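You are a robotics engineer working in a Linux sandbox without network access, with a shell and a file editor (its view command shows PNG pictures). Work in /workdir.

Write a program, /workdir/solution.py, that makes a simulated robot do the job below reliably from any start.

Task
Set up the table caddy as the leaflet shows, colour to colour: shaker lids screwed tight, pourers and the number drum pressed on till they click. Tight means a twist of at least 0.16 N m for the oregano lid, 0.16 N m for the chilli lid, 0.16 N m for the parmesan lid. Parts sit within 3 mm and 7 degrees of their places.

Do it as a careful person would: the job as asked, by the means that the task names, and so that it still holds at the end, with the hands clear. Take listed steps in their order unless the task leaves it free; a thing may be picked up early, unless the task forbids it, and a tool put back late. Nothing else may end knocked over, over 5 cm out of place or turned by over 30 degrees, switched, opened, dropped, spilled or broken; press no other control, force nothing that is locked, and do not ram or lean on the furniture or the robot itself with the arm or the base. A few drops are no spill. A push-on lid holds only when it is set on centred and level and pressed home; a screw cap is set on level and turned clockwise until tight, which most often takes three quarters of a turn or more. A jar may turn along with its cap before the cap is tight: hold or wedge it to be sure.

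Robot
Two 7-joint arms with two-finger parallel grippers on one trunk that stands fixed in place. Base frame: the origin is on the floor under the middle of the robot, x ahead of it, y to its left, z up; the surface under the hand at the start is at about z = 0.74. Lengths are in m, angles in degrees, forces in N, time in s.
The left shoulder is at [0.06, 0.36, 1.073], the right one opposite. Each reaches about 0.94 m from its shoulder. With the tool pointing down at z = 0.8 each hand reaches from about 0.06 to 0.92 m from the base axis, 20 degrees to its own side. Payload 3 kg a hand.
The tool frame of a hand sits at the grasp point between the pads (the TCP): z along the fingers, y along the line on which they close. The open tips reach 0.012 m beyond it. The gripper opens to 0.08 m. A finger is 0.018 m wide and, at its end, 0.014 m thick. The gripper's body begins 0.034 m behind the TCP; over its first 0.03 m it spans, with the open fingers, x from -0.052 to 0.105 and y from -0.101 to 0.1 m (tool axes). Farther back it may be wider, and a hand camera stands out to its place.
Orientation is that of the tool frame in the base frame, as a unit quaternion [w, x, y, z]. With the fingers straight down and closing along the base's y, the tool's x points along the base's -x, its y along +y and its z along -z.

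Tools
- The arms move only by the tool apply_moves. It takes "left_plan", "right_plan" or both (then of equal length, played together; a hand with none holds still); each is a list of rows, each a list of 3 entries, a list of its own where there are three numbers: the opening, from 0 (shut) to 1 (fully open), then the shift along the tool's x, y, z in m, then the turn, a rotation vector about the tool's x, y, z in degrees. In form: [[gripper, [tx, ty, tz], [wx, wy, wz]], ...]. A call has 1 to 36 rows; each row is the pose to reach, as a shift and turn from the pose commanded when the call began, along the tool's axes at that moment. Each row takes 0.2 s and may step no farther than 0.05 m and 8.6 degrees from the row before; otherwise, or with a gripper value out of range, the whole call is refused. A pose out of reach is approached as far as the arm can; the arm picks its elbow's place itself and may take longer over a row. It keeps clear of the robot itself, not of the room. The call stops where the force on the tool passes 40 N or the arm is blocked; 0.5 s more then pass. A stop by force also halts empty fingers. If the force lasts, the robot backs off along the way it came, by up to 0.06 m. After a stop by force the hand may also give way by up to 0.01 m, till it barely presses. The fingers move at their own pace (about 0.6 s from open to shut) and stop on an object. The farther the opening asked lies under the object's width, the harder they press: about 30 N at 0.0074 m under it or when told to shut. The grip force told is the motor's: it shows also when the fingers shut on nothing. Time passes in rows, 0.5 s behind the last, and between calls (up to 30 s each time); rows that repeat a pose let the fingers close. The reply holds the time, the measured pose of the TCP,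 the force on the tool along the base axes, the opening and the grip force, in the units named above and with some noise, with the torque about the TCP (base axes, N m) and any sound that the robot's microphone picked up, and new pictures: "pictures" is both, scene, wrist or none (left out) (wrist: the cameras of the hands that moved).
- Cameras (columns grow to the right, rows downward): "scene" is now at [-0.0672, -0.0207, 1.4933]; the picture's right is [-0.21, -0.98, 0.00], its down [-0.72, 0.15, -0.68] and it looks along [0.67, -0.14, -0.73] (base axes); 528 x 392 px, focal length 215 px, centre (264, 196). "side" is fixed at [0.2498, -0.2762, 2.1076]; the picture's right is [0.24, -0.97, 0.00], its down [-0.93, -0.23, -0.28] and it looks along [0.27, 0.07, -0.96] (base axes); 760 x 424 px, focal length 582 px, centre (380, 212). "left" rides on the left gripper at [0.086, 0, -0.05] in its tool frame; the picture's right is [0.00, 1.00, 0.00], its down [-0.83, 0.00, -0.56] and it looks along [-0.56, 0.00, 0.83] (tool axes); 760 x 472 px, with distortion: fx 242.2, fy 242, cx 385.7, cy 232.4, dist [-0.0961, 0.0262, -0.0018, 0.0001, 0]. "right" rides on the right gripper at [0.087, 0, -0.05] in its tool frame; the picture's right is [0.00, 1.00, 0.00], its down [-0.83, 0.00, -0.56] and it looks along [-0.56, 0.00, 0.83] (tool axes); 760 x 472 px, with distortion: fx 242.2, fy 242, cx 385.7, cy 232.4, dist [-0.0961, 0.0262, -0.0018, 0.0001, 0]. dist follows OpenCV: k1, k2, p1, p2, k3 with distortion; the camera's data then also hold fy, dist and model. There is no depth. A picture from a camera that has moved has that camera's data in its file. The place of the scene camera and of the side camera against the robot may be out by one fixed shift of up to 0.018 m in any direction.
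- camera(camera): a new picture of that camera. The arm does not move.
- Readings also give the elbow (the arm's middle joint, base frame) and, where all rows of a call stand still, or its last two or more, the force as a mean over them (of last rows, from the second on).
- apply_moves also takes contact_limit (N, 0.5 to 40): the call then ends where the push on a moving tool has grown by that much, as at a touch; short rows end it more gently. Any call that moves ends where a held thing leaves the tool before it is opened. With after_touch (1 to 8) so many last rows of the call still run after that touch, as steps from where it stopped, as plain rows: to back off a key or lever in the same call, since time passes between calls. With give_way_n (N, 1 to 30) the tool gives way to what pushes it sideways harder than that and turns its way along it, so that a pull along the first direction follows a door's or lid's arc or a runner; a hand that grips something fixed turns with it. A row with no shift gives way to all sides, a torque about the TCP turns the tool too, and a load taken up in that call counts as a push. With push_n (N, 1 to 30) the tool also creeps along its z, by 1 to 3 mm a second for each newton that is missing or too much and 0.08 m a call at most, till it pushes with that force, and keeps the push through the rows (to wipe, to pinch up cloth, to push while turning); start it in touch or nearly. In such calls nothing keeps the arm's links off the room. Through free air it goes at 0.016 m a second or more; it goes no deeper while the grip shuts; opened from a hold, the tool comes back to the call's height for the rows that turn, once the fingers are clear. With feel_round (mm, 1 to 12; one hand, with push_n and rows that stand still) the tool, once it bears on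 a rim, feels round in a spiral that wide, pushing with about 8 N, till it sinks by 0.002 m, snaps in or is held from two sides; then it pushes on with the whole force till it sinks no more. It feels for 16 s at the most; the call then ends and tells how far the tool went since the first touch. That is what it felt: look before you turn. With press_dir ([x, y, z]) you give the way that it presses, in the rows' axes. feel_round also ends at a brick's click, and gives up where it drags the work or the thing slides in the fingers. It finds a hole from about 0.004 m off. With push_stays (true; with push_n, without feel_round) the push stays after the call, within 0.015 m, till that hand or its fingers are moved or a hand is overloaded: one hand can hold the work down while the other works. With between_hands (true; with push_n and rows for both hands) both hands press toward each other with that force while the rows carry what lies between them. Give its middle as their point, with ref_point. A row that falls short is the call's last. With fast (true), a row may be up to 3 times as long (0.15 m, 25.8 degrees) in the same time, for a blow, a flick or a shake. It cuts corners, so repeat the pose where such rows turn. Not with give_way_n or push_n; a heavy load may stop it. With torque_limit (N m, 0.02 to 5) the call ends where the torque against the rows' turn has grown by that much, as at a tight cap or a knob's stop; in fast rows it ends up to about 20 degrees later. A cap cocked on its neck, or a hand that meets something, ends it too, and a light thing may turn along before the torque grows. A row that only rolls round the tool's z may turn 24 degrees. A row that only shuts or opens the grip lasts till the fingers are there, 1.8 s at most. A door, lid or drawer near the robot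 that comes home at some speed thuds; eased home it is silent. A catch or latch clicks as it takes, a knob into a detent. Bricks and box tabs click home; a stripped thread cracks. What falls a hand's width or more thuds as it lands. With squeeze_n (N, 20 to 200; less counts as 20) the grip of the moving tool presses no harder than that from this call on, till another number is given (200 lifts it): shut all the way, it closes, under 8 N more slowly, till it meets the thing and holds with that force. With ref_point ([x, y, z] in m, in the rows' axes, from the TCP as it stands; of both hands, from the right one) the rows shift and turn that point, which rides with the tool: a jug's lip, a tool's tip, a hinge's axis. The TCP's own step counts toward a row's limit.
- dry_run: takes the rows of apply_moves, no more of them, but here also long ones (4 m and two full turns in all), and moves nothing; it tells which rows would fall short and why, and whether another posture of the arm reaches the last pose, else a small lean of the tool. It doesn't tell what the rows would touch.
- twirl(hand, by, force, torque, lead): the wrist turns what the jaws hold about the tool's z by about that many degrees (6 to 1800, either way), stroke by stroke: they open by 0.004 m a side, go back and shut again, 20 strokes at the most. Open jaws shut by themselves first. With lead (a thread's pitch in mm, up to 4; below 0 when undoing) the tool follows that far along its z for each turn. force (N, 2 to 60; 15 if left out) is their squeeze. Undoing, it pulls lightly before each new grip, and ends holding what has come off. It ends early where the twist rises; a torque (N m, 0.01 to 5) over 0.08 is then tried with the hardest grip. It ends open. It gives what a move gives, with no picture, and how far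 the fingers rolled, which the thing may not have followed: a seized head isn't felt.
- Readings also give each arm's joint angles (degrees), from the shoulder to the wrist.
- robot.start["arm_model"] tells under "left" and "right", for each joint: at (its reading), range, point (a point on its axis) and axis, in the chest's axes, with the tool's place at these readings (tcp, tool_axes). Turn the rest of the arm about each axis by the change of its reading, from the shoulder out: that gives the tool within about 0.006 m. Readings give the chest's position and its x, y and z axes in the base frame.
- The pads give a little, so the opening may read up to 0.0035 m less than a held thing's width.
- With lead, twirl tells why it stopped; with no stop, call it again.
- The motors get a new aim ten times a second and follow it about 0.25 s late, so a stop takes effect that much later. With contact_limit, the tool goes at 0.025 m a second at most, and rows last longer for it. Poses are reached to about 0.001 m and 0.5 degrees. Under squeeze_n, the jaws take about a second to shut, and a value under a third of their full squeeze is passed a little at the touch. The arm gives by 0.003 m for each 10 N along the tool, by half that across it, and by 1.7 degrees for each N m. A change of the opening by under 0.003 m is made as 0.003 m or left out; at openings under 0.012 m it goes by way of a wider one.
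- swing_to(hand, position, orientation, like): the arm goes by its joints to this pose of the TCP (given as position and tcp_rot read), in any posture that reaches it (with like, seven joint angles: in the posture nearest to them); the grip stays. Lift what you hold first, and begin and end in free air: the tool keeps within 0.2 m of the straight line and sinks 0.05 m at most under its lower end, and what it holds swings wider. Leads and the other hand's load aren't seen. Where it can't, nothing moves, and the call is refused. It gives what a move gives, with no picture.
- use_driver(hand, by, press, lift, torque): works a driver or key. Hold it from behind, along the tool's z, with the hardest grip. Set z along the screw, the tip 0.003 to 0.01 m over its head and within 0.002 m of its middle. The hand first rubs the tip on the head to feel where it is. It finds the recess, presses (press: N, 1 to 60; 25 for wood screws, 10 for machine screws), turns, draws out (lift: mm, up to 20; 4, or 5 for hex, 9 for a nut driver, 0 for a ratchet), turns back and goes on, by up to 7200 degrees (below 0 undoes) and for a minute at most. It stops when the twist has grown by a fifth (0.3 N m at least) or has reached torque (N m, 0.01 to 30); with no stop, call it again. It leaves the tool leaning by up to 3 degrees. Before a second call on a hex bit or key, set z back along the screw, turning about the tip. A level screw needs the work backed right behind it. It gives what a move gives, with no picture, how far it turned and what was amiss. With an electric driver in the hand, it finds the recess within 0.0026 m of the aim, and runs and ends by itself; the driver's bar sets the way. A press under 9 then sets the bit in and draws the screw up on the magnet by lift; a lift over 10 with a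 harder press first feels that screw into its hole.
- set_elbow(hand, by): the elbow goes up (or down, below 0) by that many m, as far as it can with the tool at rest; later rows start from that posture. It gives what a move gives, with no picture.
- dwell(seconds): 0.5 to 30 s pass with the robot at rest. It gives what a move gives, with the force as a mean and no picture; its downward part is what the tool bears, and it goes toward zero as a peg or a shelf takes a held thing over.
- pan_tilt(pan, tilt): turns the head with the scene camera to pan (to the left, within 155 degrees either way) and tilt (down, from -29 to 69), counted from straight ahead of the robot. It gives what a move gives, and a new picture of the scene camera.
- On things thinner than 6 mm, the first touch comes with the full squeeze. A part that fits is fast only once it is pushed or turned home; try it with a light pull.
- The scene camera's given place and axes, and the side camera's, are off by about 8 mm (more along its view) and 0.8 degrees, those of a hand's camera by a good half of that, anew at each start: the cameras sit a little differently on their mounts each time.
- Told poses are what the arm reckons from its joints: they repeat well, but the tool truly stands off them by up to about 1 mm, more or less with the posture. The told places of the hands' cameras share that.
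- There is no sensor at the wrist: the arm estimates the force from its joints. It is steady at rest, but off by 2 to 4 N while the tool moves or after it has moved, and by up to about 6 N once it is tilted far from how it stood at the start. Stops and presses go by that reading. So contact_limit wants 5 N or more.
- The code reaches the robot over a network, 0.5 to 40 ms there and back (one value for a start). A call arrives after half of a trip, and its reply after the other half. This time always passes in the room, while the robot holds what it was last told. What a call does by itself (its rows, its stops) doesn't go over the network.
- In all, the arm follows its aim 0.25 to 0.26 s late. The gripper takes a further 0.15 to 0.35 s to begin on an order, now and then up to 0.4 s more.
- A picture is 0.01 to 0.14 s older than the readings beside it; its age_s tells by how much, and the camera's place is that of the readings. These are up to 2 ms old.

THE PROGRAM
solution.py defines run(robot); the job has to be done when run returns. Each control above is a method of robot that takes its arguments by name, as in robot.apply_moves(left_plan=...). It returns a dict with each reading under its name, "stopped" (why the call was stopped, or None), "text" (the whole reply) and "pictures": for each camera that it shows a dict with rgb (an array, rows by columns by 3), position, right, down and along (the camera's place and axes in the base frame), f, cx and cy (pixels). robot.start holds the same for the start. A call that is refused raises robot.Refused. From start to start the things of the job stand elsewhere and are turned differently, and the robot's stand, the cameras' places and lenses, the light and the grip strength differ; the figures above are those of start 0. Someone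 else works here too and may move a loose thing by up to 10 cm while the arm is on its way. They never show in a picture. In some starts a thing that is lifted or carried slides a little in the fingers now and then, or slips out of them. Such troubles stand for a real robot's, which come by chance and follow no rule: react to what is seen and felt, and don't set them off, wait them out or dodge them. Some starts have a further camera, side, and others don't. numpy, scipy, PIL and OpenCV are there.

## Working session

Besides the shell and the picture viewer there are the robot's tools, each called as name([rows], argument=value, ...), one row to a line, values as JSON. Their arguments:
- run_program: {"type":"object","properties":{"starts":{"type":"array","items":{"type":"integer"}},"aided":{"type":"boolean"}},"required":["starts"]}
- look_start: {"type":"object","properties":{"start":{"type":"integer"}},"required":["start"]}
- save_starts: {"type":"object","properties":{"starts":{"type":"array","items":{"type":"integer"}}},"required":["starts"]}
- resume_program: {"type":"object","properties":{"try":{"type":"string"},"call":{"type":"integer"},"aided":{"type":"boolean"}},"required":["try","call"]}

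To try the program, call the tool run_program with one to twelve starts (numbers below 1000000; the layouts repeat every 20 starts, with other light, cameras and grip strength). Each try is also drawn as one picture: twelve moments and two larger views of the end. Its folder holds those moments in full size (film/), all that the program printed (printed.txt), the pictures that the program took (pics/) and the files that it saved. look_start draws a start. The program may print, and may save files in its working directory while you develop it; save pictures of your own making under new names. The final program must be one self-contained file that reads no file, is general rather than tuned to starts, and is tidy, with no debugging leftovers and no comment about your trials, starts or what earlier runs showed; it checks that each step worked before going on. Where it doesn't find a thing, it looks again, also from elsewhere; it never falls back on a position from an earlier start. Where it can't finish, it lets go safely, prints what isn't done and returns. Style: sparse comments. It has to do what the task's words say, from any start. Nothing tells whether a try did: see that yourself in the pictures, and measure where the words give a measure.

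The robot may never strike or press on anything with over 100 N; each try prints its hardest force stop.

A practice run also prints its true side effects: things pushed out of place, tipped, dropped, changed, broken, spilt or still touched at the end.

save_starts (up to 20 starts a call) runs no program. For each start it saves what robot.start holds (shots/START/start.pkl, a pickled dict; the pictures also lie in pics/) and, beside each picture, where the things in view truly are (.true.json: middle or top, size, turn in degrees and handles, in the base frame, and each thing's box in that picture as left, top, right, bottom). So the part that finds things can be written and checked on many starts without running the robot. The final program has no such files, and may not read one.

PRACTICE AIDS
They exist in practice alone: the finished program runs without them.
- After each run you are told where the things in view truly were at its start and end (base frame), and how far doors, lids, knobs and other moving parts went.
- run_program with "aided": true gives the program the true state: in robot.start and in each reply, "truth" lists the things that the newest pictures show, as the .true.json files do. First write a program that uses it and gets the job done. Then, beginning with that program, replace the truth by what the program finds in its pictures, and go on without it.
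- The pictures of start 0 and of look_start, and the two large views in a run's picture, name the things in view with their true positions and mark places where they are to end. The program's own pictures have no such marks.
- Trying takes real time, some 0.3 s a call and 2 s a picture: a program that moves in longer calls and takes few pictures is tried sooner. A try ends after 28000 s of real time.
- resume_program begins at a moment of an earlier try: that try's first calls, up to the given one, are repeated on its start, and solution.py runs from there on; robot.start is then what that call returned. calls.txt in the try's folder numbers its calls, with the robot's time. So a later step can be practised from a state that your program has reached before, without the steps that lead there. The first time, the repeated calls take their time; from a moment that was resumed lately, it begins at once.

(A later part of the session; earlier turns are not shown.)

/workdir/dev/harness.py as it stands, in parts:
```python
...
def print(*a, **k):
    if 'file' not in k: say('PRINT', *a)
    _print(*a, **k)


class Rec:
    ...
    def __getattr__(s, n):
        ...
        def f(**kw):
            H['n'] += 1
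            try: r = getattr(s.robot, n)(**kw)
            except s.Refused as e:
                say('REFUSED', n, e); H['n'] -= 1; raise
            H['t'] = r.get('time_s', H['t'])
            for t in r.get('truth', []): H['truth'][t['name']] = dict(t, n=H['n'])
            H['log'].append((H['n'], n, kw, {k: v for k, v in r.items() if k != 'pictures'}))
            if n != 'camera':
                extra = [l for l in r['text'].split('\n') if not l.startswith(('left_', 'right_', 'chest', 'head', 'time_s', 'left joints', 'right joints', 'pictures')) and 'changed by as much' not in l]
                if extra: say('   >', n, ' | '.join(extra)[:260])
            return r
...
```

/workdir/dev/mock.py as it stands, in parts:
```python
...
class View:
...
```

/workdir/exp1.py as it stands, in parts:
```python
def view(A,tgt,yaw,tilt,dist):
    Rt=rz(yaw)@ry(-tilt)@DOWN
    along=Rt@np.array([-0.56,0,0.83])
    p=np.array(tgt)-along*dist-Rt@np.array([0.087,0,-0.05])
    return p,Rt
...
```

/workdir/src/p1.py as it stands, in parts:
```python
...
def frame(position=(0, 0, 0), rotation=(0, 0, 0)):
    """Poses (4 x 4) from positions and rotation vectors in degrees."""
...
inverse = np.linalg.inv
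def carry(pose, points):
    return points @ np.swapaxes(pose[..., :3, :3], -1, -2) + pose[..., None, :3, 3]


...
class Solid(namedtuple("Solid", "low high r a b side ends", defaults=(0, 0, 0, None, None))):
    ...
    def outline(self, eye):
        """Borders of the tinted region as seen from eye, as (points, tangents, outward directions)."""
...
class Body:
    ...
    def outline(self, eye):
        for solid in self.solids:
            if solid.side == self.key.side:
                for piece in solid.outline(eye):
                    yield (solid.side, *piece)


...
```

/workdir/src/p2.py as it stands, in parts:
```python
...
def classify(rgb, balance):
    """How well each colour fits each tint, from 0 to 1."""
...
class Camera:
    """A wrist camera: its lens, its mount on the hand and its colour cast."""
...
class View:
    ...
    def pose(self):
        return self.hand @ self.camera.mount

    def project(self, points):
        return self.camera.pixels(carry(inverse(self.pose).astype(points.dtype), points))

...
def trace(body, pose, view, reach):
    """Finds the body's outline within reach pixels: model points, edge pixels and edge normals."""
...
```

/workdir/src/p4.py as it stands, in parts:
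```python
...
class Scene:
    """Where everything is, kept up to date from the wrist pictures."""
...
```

View /workdir/runs/015_start2/film.png

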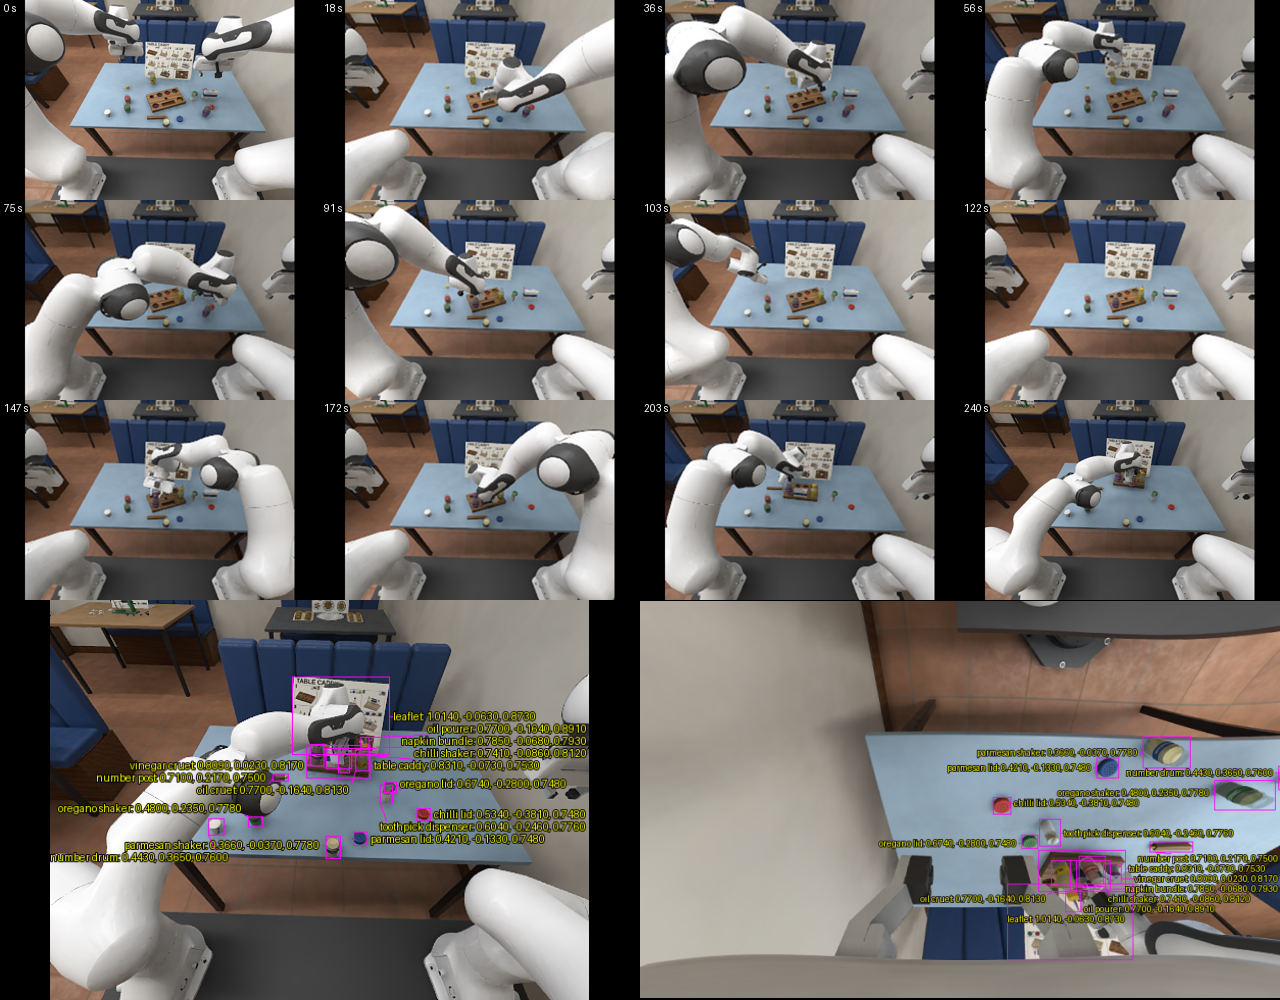

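```bash
cd /workdir && cat > dev/lg.py <<'E'
import os; os.environ['OPENBLAS_NUM_THREADS']='1'
import sys,pickle,time,json,glob
exec(''.join(open(f'/workdir/src/p{i}.py').read() for i in (1,2,3,4)))
np.set_printoptions(precision=3,suppress=True,linewidth=220)
from PIL import Image
def L(run): return pickle.load(open(f'/workdir/runs/{run}/log.pkl','rb'))
def qpose(r,h):
    q=r[h+'_tcp_rot']; return frame(r[h+'_position'],Rotation.from_quat([*q[1:],q[0]]).as_rotvec(degrees=True))
def lean_of(p): return np.degrees(np.arctan2(-p[2,0],-p[2,2]))
def head_of(p): return np.degrees(np.arctan2(-p[0,1],p[1,1]))
def calls(run,a,b,names=()):
    for n,name,kw,r in L(run)['log']:
        if a<=n<=b:
            h=kw.get('hand') or kw.get('camera') or ('left' if 'left_plan' in kw else 'right')
            s=f'{n} {name} {h} '
            if name=='apply_moves':
                rows=kw[h+'_plan']; s+=f"{len(rows)} rows last {rows[-1][0]:.2f} {np.array(rows[-1][1])} {np.array(rows[-1][2]).round(1)} { {k:v for k,v in kw.items() if 'plan' not in k and k!='press_dir'} }"
            if h+'_position' in r:
                p=qpose(r,h); s+=f" -> {p[:3,3]} lean {lean_of(p):.0f} head {head_of(p):.0f} w {r[h+'_gripper_width']} F {r[h+'_contact_force']} q {np.array(r[h+'_joint angles']).round()} {str(r.get('stopped') or '')[:40]}"
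            for t in r.get('truth',[]):
                if any(x in t['name'] for x in names): s+=f"\n        {t['name']} {t['centre']} yaw {t['yaw']} tilt {t['tilt']}"
            print(s)
def rebuild(run,n):
    """The view of call n and the scene as it was believed to be then."""
    k=next(x for x in L(run)['looks'] if x['n']==n)
    f=glob.glob(f'/workdir/runs/{run}/pics/{n:03d}_{k["side"]}.png')[0]
    pic=json.load(open(f[:-3]+'json')); pic['rgb']=np.array(Image.open(f).convert('RGB'))
    cam=Camera(pic,k['hand']); cam.mount=k['mount'].copy(); cam.balance=k['balance']
    if cam.balance is not None:
        cube=np.stack(np.meshgrid(*[np.arange(64)*4+1.5]*3,indexing='ij'),-1).reshape(-1,3); cam.palette=(255*classify(cube,cam.balance)).astype(np.uint8)
    v=View(cam,pic,k['hand'][:3,3],k['opening']); v.hand=k['hand'].copy()
    sc=Scene(); sc.table=k['table']
    for name,b in sc.bodies.items():
        b.pose=k['poses'].get(name); b.placed=name in k['placed']
        if b.placed: b.on=b.base; sc.caddy.empty.discard(name)
    if k['load']: sc.bodies[k['load']].pose=v.hand@k['grasp']
    return v,sc,k
def draw(view,bodies,mask=True,zoom=1,box=None,edges=0):
    im=view.rgb.copy()
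    if mask: im[view.clear==0]//=2
    x0,y0,x1,y1=box or (0,0,760,472)
    im=cv2.resize(im[y0:y1,x0:x1],None,fx=zoom,fy=zoom,interpolation=cv2.INTER_CUBIC)
    def dot(u,c):
        if abs(u).max()<2000: cv2.circle(im,(int(round((u[0]-x0+.5)*zoom-.5)),int(round((u[1]-y0+.5)*zoom-.5))),int(zoom>2),c,-1)
    for b in bodies:
        if b.pose is None: continue
        for piece in b.outline(carry(inverse(b.pose),view.pose[:3,3])[0]):
            for u in view.project(carry(b.pose,piece[1])): dot(u,(0,255,255))
        if edges:
            for u in trace(b,b.pose,view,edges)[1]: dot(u,(255,0,0))
    return im
def sheet(ims,name='/workdir/v/a.png',cols=2):
    ims=list(ims)
    while len(ims)%cols: ims.append(np.zeros_like(ims[0]))
    cv2.imwrite(name,np.vstack([np.hstack(ims[i:i+cols]) for i in range(0,len(ims),cols)])[...,::-1])
if __name__=='__main__' and len(sys.argv)>3 and sys.argv[0].endswith('lg.py'): calls(sys.argv[1],int(sys.argv[2]),int(sys.argv[3]),sys.argv[4:])
E
python3 dev/lg.py 015_start2 150 175 caddy post
```

```text
150 apply_moves left 2 rows last 0.00 [0. 0. 0.] [ 0. -0. -0.] {} -> [0.423 0.076 0.756] lean 20 head -85 w 0.0195 F [-0.9, -0.1, 1.9] q [  16.   30.   26.  139.   76.    2. -123.] 
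        table caddy [0.596, -0.037, 0.753] yaw 111.0 tilt 0
        number post [0.428, 0.022, 0.75] yaw 20.0 tilt 90
151 camera left 
        table caddy [0.596, -0.037, 0.753] yaw 111.0 tilt 0
        number post [0.428, 0.022, 0.75] yaw 20.0 tilt 90
152 apply_moves left 4 rows last 0.00 [-0.047  0.    -0.13 ] [ 0. -0. -0.] {} -> [0.423 0.076 0.895] lean 20 head -85 w 0.0196 F [0.0, -0.4, -1.3] q [ 25.   2.  14. 150.  44.  20. -87.] 
        table caddy [0.596, -0.037, 0.753] yaw 111.0 tilt 0
        number post [0.427, 0.022, 0.888] yaw 64.0 tilt 90
153 swing_to left  -> [0.71  0.27  0.895] lean 20 head -90 w 0.0196 F [-1.5, -1.3, 0.2] q [  -1.   31.    6.  103.   24.   47. -103.] 
        table caddy [0.679, -0.002, 0.753] yaw 84.0 tilt 0
        number post [0.709, 0.216, 0.893] yaw -87.0 tilt 86
154 camera left 
        table caddy [0.679, -0.002, 0.753] yaw 84.0 tilt 0
        number post [0.709, 0.216, 0.893] yaw -87.0 tilt 86
155 apply_moves left 3 rows last 0.00 [0.044 0.    0.119] [0.  2.8 0. ] {} -> [0.711 0.271 0.769] lean 17 head -90 w 0.0196 F [-0.1, -1.3, 0.4] q [  -0.   45.    6.  100.   22.   36. -104.] 
        table caddy [0.679, -0.002, 0.753] yaw 84.0 tilt 0
        number post [0.71, 0.217, 0.764] yaw -80.0 tilt 88
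156 apply_moves left 6 rows last 0.00 [0.004 0.    0.014] [-0.  0. -0.] {'contact_limit': 7} -> [0.711 0.272 0.757] lean 17 head -90 w 0.0196 F [-0.4, -0.1, 1.7] q [  -0.   46.    6.  100.   22.   35. -105.] stopped in row 6 (left hand): the force 
        table caddy [0.679, -0.002, 0.753] yaw 84.0 tilt 0
        number post [0.711, 0.217, 0.752] yaw -86.0 tilt 89
157 apply_moves left 1 rows last 0.43 [0. 0. 0.] [ 0.  0. -0.] {} -> [0.711 0.272 0.757] lean 17 head -90 w 0.0336 F [-0.4, -0.2, 1.4] q [  -0.   46.    6.  100.   22.   35. -105.] 
        table caddy [0.679, -0.002, 0.753] yaw 84.0 tilt 0
        number post [0.71, 0.217, 0.75] yaw 90.0 tilt 90
158 apply_moves left 2 rows last 0.43 [-0.01   0.    -0.032] [ 0.  0. -0.] {} -> [0.712 0.272 0.791] lean 17 head -90 w 0.0336 F [1.1, 0.1, -0.1] q [  -1.   42.    6.  101.   22.   38. -104.] 
        table caddy [0.679, -0.002, 0.753] yaw 84.0 tilt 0
        number post [0.71, 0.217, 0.75] yaw 90.0 tilt 90
159 apply_moves left 2 rows last 0.43 [-0.021 -0.    -0.066] [ 0.  0. -0.] {} -> [0.711 0.272 0.859] lean 17 head -90 w 0.0336 F [-1.5, -0.4, 0.0] q [  -1.   34.    6.  103.   20.   44. -101.] 
        table caddy [0.679, -0.002, 0.753] yaw 84.0 tilt 0
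        number post [0.71, 0.217, 0.75] yaw 90.0 tilt 90
160 swing_to left  -> [0.71  0.167 0.861] lean -35 head -90 w 0.0336 F [-0.3, -1.6, 0.0] q [ 28.  46.  -5.  81. -30.  71. -51.] 
        table caddy [0.679, -0.002, 0.753] yaw 84.0 tilt 0
        number post [0.71, 0.217, 0.75] yaw 90.0 tilt 90
161 camera left 
        table caddy [0.679, -0.002, 0.753] yaw 84.0 tilt 0
        number post [0.71, 0.217, 0.75] yaw 90.0 tilt 90
162 apply_moves left 1 rows last 0.43 [0. 0. 0.] [-0. -0. -0.] {} -> [0.71  0.167 0.86 ] lean -35 head -90 w 0.0336 F [-0.5, -1.6, -0.1] q [ 28.  46.  -5.  82. -30.  70. -51.] 
        table caddy [0.679, -0.002, 0.753] yaw 84.0 tilt 0
        number post [0.71, 0.217, 0.75] yaw 90.0 tilt 90
163 apply_moves left 3 rows last 0.43 [-0.044 -0.     0.067] [-0.3 -0.   0.4] {} -> [0.711 0.166 0.845] lean -35 head -90 w 0.0336 F [-0.8, -0.3, 3.1] q [ 28.  48.  -5.  81. -30.  70. -51.] stopped in row 2 (left hand): the force 
        table caddy [0.679, -0.002, 0.753] yaw 84.0 tilt 0
        number post [0.71, 0.217, 0.75] yaw 90.0 tilt 90
164 apply_moves left 1 rows last 0.43 [ 0.008 -0.    -0.012] [-0. -0. -0.] {} -> [0.71  0.166 0.859] lean -35 head -90 w 0.0336 F [0.3, -1.1, -0.7] q [ 28.  47.  -5.  81. -30.  71. -51.] 
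        table caddy [0.679, -0.002, 0.753] yaw 84.0 tilt 0
        number post [0.71, 0.217, 0.75] yaw 90.0 tilt 90
165 swing_to left  -> [0.71  0.169 0.861] lean -35 head -91 w 0.0336 F [-0.7, -0.6, -1.0] q [ 28.  46.  -5.  82. -30.  70. -52.] 
        table caddy [0.679, -0.002, 0.753] yaw 84.0 tilt 0
        number post [0.71, 0.217, 0.75] yaw 90.0 tilt 90
166 camera left 
        table caddy [0.679, -0.002, 0.753] yaw 84.0 tilt 0
        number post [0.71, 0.217, 0.75] yaw 90.0 tilt 90
167 apply_moves left 1 rows last 0.43 [0. 0. 0.] [-0.  0.  0.] {} -> [0.71  0.169 0.86 ] lean -35 head -91 w 0.0336 F [-0.7, -0.5, -1.0] q [ 28.  46.  -5.  82. -30.  70. -52.] 
        table caddy [0.679, -0.002, 0.753] yaw 84.0 tilt 0
        number post [0.71, 0.217, 0.75] yaw 90.0 tilt 90
168 apply_moves left 3 rows last 0.43 [-0.046  0.     0.066] [ 0. -0. -0.] {} -> [0.711 0.168 0.846] lean -35 head -91 w 0.0336 F [-0.3, -0.5, 3.6] q [ 28.  48.  -5.  81. -30.  69. -51.] stopped in row 2 (left hand): the force 
        table caddy [0.679, -0.002, 0.753] yaw 84.0 tilt 0
        number post [0.71, 0.217, 0.75] yaw 90.0 tilt 90
169 apply_moves left 1 rows last 0.43 [ 0.008 -0.    -0.012] [0. 0. 0.] {} -> [0.712 0.168 0.86 ] lean -35 head -91 w 0.0336 F [-1.5, 0.2, 1.0] q [ 28.  46.  -5.  82. -30.  70. -52.] 
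        table caddy [0.679, -0.002, 0.753] yaw 84.0 tilt 0
        number post [0.71, 0.217, 0.75] yaw 90.0 tilt 90
170 swing_to left  -> [0.711 0.17  0.86 ] lean -35 head -91 w 0.0336 F [-0.1, -0.4, 0.5] q [ 28.  46.  -5.  82. -30.  70. -52.] 
        table caddy [0.679, -0.002, 0.753] yaw 84.0 tilt 0
        number post [0.71, 0.217, 0.75] yaw 90.0 tilt 90
171 camera left 
        table caddy [0.679, -0.002, 0.753] yaw 84.0 tilt 0
        number post [0.71, 0.217, 0.75] yaw 90.0 tilt 90
172 apply_moves left 1 rows last 0.43 [ 0. -0.  0.] [ 0. -0. -0.] {} -> [0.711 0.17  0.86 ] lean -35 head -91 w 0.0336 F [-0.2, -0.4, 0.5] q [ 28.  46.  -5.  82. -30.  70. -52.] 
        table caddy [0.679, -0.002, 0.753] yaw 84.0 tilt 0
        number post [0.71, 0.217, 0.75] yaw 90.0 tilt 90
173 apply_moves left 3 rows last 0.43 [-0.046 -0.     0.065] [-0. -0.  0.] {} -> [0.712 0.168 0.845] lean -34 head -91 w 0.0336 F [-0.6, -0.7, 2.6] q [ 28.  48.  -5.  82. -30.  69. -51.] stopped in row 2 (left hand): the force 
        table caddy [0.679, -0.002, 0.753] yaw 84.0 tilt 0
        number post [0.71, 0.217, 0.75] yaw 90.0 tilt 90
174 apply_moves left 1 rows last 0.43 [ 0.008  0.    -0.012] [ 0.  0. -0.] {} -> [0.711 0.168 0.859] lean -35 head -91 w 0.0336 F [-1.3, -0.3, 0.2] q [ 28.  46.  -5.  82. -30.  70. -52.] 
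        table caddy [0.679, -0.002, 0.753] yaw 84.0 tilt 0
        number post [0.71, 0.217, 0.75] yaw 90.0 tilt 90
175 swing_to left  -> [0.71  0.169 0.86 ] lean -35 head -91 w 0.0336 F [-0.5, -0.9, -0.8] q [ 28.  46.  -5.  82. -30.  70. -51.] 
        table caddy [0.679, -0.002, 0.753] yaw 84.0 tilt 0
        number post [0.71, 0.217, 0.75] yaw 90.0 tilt 90
```

```bash
cd /workdir && sed -i "s/if extra: say/extra = [l for l in extra if 'stops so far' not in l]\n                if extra: say/" dev/harness.py; tail -22 runs/015_start0/dev.txt | cut -c1-200; python3 dev/lg.py 015_start0 104 110; tail -12 runs/015_start9/dev.txt | cut -c1-200;  python3 dev/lg.py 015_start9 289 295; tail -4 runs/015_start0/calls.txt | cut -c1-400; tail -3 runs/015_start9/calls.txt | cut -c1-400
```

```text
[75 93s] ===== oil pourer
[75 93s]  pick oil pourer right cost 2.2 lean -35>55 head 168>141
[84 104s]   closed w=0.0292 [-0.5  0.3  0.1] tilt 90.0/90
[85 104s]   grasp [-0.4  0.1  0. ] tilt 90.1/90 seen 1.00/32 [-0.9 -0.   1.2 -0.  -1.6  0. ]
[89 108s]    load 1.00/31 [-0.5 -0.1  0.3 -0.  -0.  -0. ] [-0.2  0.4  0.6] tilt 0.1/0
[89 108s]    caddy 1.00/78 moved [ 1.   0.3 -0.3] [ 0.7 -0.4 -0.2] tilt 0.0/0
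[91 109s]    load 0.97/32 [-0.5  0.1  0.3 -0.  -0.  -0. ] [0.2 0.1 0.5] tilt 0.2/0
[91 109s]    caddy 1.00/193 moved [-0.2 -0.1 -0.3] [ 0.5 -0.5 -0.5] tilt 0.0/0
[91 109s]    cruet 0.75/59 moved [-0.6 -0.   0. ] [-0.1  0.3 -0.5] tilt 0.0/0
[93 112s]   lower h=2.2 stop dev [0.5 0.2] F [-0.9  0.3  0.3] true off x -0.6 y -0.8 z 0.892 tilt 0
[94 114s]    > apply_moves heard: snap
[94 114s]   press True [-6.  -0.7 21.9] [0.648, -0.092, 0.891] est [-0.3 -0.2  0.3] tilt 0.3/1
[96 117s]   released
[96 117s] ===== vinegar pourer
[96 117s]  pick vinegar pourer right cost 2.3 lean -35>55 head -26>91
[105 130s]   closed w=0.0292 [ 0.1 -1.3 -0.3] tilt 90.0/90
[106 130s]   grasp [-0.1 -0.5 -0.3] tilt 90.0/90 seen 1.00/31 [-0.7 -0.2  0.9  0.  -1.  -0. ]
[108 131s] REFUSED swing_to it found no way there; nothing moved
[107 131s] PRINT vinegar pourer: the right arm can't go there: it found no way there; nothing moved
[107 131s] PRINT Stopped: stuck
[107 131s] PRINT Not done: vinegar pourer, napkin bundle, number post, number drum, chilli shaker, parmesan shaker, oregano shaker, chilli lid, parmesan lid, oregano lid, toothpick dispenser
[107 131s] cpu 8
104 apply_moves right 1 rows last 0.00 [ 0.  0. -0.] [-0.  0.  0.] {} -> [ 0.376 -0.366  0.757] lean -35 head -25 w 0.0292 F [-1.7, 1.6, 1.1] q [ -3.  22.  -2. 146.  16.  47.   5.] 
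105 apply_moves right 2 rows last 0.00 [ 0.  0. -0.] [-0.  0.  0.] {} -> [ 0.376 -0.366  0.757] lean -35 head -25 w 0.0292 F [-1.7, 1.6, 1.2] q [ -3.  22.  -2. 146.  16.  47.   5.] 
106 camera right 
107 apply_moves right 3 rows last 0.00 [ 0.059  0.    -0.085] [-0.  0.  0.] {} -> [ 0.375 -0.367  0.86 ] lean -35 head -25 w 0.0292 F [-0.2, 1.7, -0.1] q [ -3.   4.  -4. 149.  12.  62.  10.] 
[276 333s]    caddy 0.99/98 moved [ 0.1 -0.2  0.2] [-0.5 -0.2 -0.6] tilt 0.0/0
[278 336s]   lower h=1.4 stop dev [0.  0.6] F [-0.3  1.1 -0.4] true off x -1.1 y -0.8 z 0.786 tilt 0
[280 338s]   released
[280 338s] ===== chilli lid
[280 338s]  pick chilli lid right cost 6.4 lean -30>-30 head -30>123
[290 353s]   closed w=0.0434 [ 0.5  0.3 -0.8] tilt 0.0/0
[291 353s]   grasp [ 0.4  0.5 -0.9] tilt 0.1/0 seen 0.71/59 [-2.9  0.5  1.4  0.  -0.4 -0. ]
[293 355s] REFUSED swing_to it found no way there; nothing moved
[292 355s] PRINT chilli lid: the right arm can't go there: it found no way there; nothing moved
[292 355s] PRINT Stopped: stuck
[292 355s] PRINT Not done: chilli lid, parmesan lid, oregano lid, toothpick dispenser
[292 355s] cpu 14
289 apply_moves right 1 rows last 0.00 [-0. -0.  0.] [-0.  0.  0.] {} -> [ 0.734 -0.233  0.757] lean -30 head -30 w 0.0434 F [0.2, -3.8, 1.9] q [ 3. 67.  4. 57. 13. 81. 31.] 
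290 apply_moves right 2 rows last 0.00 [-0. -0.  0.] [-0.  0.  0.] {} -> [ 0.734 -0.233  0.757] lean -30 head -30 w 0.0434 F [0.2, -3.9, 2.1] q [ 3. 67.  4. 57. 13. 81. 31.] 
291 camera right 
292 apply_moves right 5 rows last 0.00 [ 0.104 -0.    -0.18 ] [-0.  0.  0.] {} -> [ 0.734 -0.233  0.966] lean -30 head -30 w 0.0431 F [1.9, -1.9, -0.9] q [ 3. 50.  5. 57. 14. 98. 36.] 
104 128.8 s apply_moves
105 129.8 s apply_moves
106 129.8 s camera
107 130.9 s apply_moves
290 353.3 s apply_moves
291 353.4 s camera
292 355.1 s apply_moves
```

```bash
cd /workdir && sed -n '/===== oil pourer/,$p' runs/015_start4/dev.txt | head -70 | cut -c1-200
```

```text
[68 88s] ===== oil pourer
[68 88s]  pick oil pourer left cost 4.8 lean -45>45 head 59>-97
[78 102s]   closed w=0.0293 [ 1.   0.4 -0.1] tilt 90.0/90
[79 102s]   grasp [ 0.9  0.2 -0.1] tilt 89.9/90 seen 0.62/32 [-1.1 -0.1  0.5 -0.   1.4  0. ]
[82 108s]    load 0.65/31 [-0.4 -0.   0.4  0.  -0.4 -0. ] [0.6 1.1 0.5] tilt 0.4/1
[82 108s]    caddy 0.85/46 moved [ 7.9 -2.3  0.4] [ 6.8 -2.9 -1.1] tilt 0.0/0
[84 109s]    load 0.58/31 [-0.1 -0.   0.2 -0.  -0.6  0. ] [1.3 0.6 0.2] tilt 0.2/2
[84 109s]    caddy 0.91/132 moved [-0.7  1.4  1.6] [ 6.1 -1.5  0.5] tilt 0.0/0
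[84 109s]    cruet 0.81/154 moved [-1.4  0.6  0. ] [3.2 0.5 0.5] tilt 0.0/0
[86 112s]   lower h=13.3 stop dev [0.2 0. ] F [ 0.  -1.6 -2.1] true off x 0.3 y 2.0 z 0.904 tilt 2
[88 112s]    load 0.61/31 [-0.3 -0.   0.3 -0.  -0.6 -0. ] [1.5 0.5 0.2] tilt 0.2/2
[88 112s]    caddy 0.90/81 moved [-0.   0.2  0.3] [ 6.1 -1.2  0.8] tilt 0.0/0
[88 112s]    cruet 0.90/90 moved [0.  0.2 0. ] [3.2 0.9 0.8] tilt 0.0/0
[90 114s]   lower h=13.1 stop dev [ 0.1 -0.9] F [ 1.7 -0.1  0.2] true off x -1.7 y 2.2 z 0.904 tilt 2
[92 115s]    load 0.61/31 [-0.2 -0.   0.3 -0.  -0.6  0. ] [0.8 0.8 0.7] tilt 0.2/1
[92 115s]    caddy 0.90/80 moved [-0.1  0.2 -0. ] [ 6.  -1.   0.7] tilt 0.0/0
[92 115s]    cruet 0.88/90 moved [-0.  -0.2  0. ] [2.9 1.  0.7] tilt 0.0/0
[94 118s]   lower h=13.2 stop dev [ 0.  -0.5] F [ 1.  -1.  -1.3] true off x 1.2 y 1.9 z 0.904 tilt 1
[96 118s]    load 0.58/31 [-0.3 -0.   0.3 -0.  -0.5  0. ] [1.2 0.3 0.9] tilt 0.2/2
[96 118s]    caddy 0.90/81 moved [ 0.4 -0.1  0.1] [ 6.4 -1.2  0.9] tilt 0.0/0
[96 118s]    cruet 0.89/90 moved [0.  0.1 0. ] [3.4 0.9 0.9] tilt 0.0/0
[98 121s]   lower h=1.7 stop dev [-0.1 -0.9] F [-0.3  0.   0.7] true off x -1.0 y 0.1 z 0.893 tilt 1
[99 124s]    > apply_moves heard: snap
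[99 124s]   press True [-4.6  1.4 21.6] [0.549, -0.108, 0.891] est [0.1 1.1 0.8] tilt 0.6/1
[101 127s]   released
[101 127s] ===== vinegar pourer
[101 127s]  pick vinegar pourer right cost 2.4 lean -25>65 head -39>132
[111 141s]   closed w=0.0292 [-0.7  0.6 -0.2] tilt 90.0/90
[112 141s]   grasp [-0.1  1.  -0.2] tilt 90.1/90 seen 0.97/32 [-1.8  0.3  1.6  0.  -0.9 -0. ]
[115 148s]    load 0.67/33 [-0.8 -0.   0.4  0.   0.7  0. ] [-0.3 -0.5 -0.9] tilt 0.1/0
[115 148s]    load 0.75/36 [-6.2  0.1  6.2  0.  -3.9  0. ] [-0.3 -0.5 -0.9] tilt 0.1/0
[115 148s]    caddy 0.00/0 moved [0. 0. 0.] [ 5.4 -1.2  0.9] tilt 0.0/0
[117 149s]    load 0.64/33 [-0.7 -0.   0.3 -0.   0.6 -0. ] [-0.9 -0.  -0.6] tilt 0.2/0
[117 149s]    load 0.61/36 [-5.3 -0.1  5.7 -0.  -4.9 -0. ] [-0.9 -0.  -0.6] tilt 0.2/0
[117 149s]    caddy 0.00/0 moved [0. 0. 0.] [ 5.4 -1.2  0.9] tilt 0.0/0
[117 149s]    cruet 0.06/51 moved [-0.  -0.2  0. ] [ 8.2 -1.   0.9] tilt 0.0/0
[119 151s]   lower h=13.8 stop dev [ 0.2 -0.1] F [-1.8  2.9  0.9] true off x 6.8 y -6.0 z 0.907 tilt 0
[121 152s]    load 0.61/33 [-0.8 -0.   0.4  0.   0.7  0. ] [-0.8  0.1 -0.5] tilt 0.2/0
[121 152s]    load 0.58/38 [-5.8  0.1  5.8  0.  -3.9  0. ] [-0.8  0.1 -0.5] tilt 0.2/0
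[121 152s]    caddy 0.00/0 moved [0. 0. 0.] [ 5.4 -1.2  0.9] tilt 0.0/0
[121 152s]    cruet 0.07/54 moved [-0.1 -0.1  0. ] [ 8.1 -0.9  0.9] tilt 0.0/0
[123 154s]   lower h=13.9 stop dev [ 0.2 -0. ] F [-0.2  3.8  1.1] true off x 5.3 y -6.0 z 0.907 tilt 0
[125 155s]    load 0.61/33 [-0.8 -0.   0.4  0.   0.7  0. ] [-0.6 -0.1 -0.5] tilt 0.2/0
[125 155s]    load 0.55/38 [-5.6  0.1  5.7  0.  -4.1  0. ] [-0.6 -0.1 -0.5] tilt 0.2/0
[125 155s]    caddy 0.00/0 moved [0. 0. 0.] [ 5.4 -1.2  0.9] tilt 0.0/0
[125 155s]    cruet 0.08/52 moved [-0.  -0.2  0. ] [ 8.1 -1.   0.9] tilt 0.0/0
[127 157s]   lower h=13.8 stop dev [0.8 0.5] F [-1.   3.6  2.7] true off x 7.4 y -6.8 z 0.907 tilt 0
[129 158s]    load 0.61/33 [-0.8 -0.   0.4 -0.   0.7  0. ] [-0.2 -0.4 -0.7] tilt 0.2/0
[129 158s]    load 0.63/38 [-5.8  0.1  5.9 -0.  -4.1  0. ] [-0.2 -0.4 -0.7] tilt 0.2/0
[129 158s]    caddy 0.00/0 moved [0. 0. 0.] [ 5.4 -1.2  0.9] tilt 0.0/0
[129 158s]    cruet 0.07/54 moved [-0. -0.  0.] [ 8.2 -0.9  0.9] tilt 0.0/0
[131 160s]   lower h=13.8 stop dev [0.3 0.3] F [-1.5  2.9 -1.1] true off x 6.0 y -6.7 z 0.907 tilt 0
[133 161s]    load 0.61/33 [-0.8 -0.   0.4  0.   0.7  0. ] [-0.5 -0.6 -1.2] tilt 0.2/0
[133 161s]    load 0.58/38 [-6.2 -0.   6.6  0.  -5.3  0. ] [-0.5 -0.6 -1.2] tilt 0.2/0
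[133 161s]    caddy 0.00/0 moved [0. 0. 0.] [ 5.4 -1.2  0.9] tilt 0.0/0
[133 161s]    cruet 0.06/52 moved [-0.1 -0.1  0. ] [ 8.1 -0.9  0.9] tilt 0.0/0
[135 163s]   lower h=13.8 stop dev [0.3 0.2] F [-0.2  4.   1.3] true off x 6.1 y -5.3 z 0.907 tilt 0
[137 164s]    load 0.64/33 [-0.8 -0.   0.4  0.   0.7 -0. ] [-0.5  0.3 -0.7] tilt 0.2/0
[137 164s]    load 0.63/38 [-6.   0.1  6.1  0.  -4.3 -0. ] [-0.5  0.3 -0.7] tilt 0.2/0
[137 164s]    caddy 0.00/0 moved [0. 0. 0.] [ 5.4 -1.2  0.9] tilt 0.0/0
[137 164s]    cruet 0.08/53 moved [-0.  0.  0.] [ 8.2 -0.8  0.9] tilt 0.0/0
[139 166s]   lower h=13.8 stop dev [0.8 0.1] F [-0.6  6.4  1.6] true off x 7.4 y -6.8 z 0.907 tilt 0
[141 167s]    load 0.59/32 [-0.9  0.   0.4 -0.   0.9 -0. ] [-0.4  0.3 -0.8] tilt 0.2/0
[141 167s]    load 0.67/39 [-6.3  0.2  6.3 -0.  -4.2  0. ] [-0.4  0.3 -0.8] tilt 0.2/0
[141 167s]    caddy 0.00/0 moved [0. 0. 0.] [ 5.4 -1.2  0.9] tilt 0.0/0
[141 167s]    cruet 0.06/54 moved [-0.  -0.1  0. ] [ 8.1 -0.9  0.9] tilt 0.0/0
[143 169s]   lower h=14.2 stop dev [0.5 0.3] F [-1.3  4.7 -0.1] true off x 7.5 y -5.4 z 0.906 tilt 1
[145 170s]    load 0.67/33 [ 0.1 -0.1 -0.  -0.  -0.   0. ] [-0.9  0.4 -0.4] tilt 0.1/1
[145 170s]    caddy 0.00/0 moved [0. 0. 0.] [ 5.4 -1.2  0.9] tilt 0.0/0
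[145 170s]    cruet 0.06/54 moved [ 0.  -0.1  0. ] [ 8.2 -0.9  0.9] tilt 0.0/0
```

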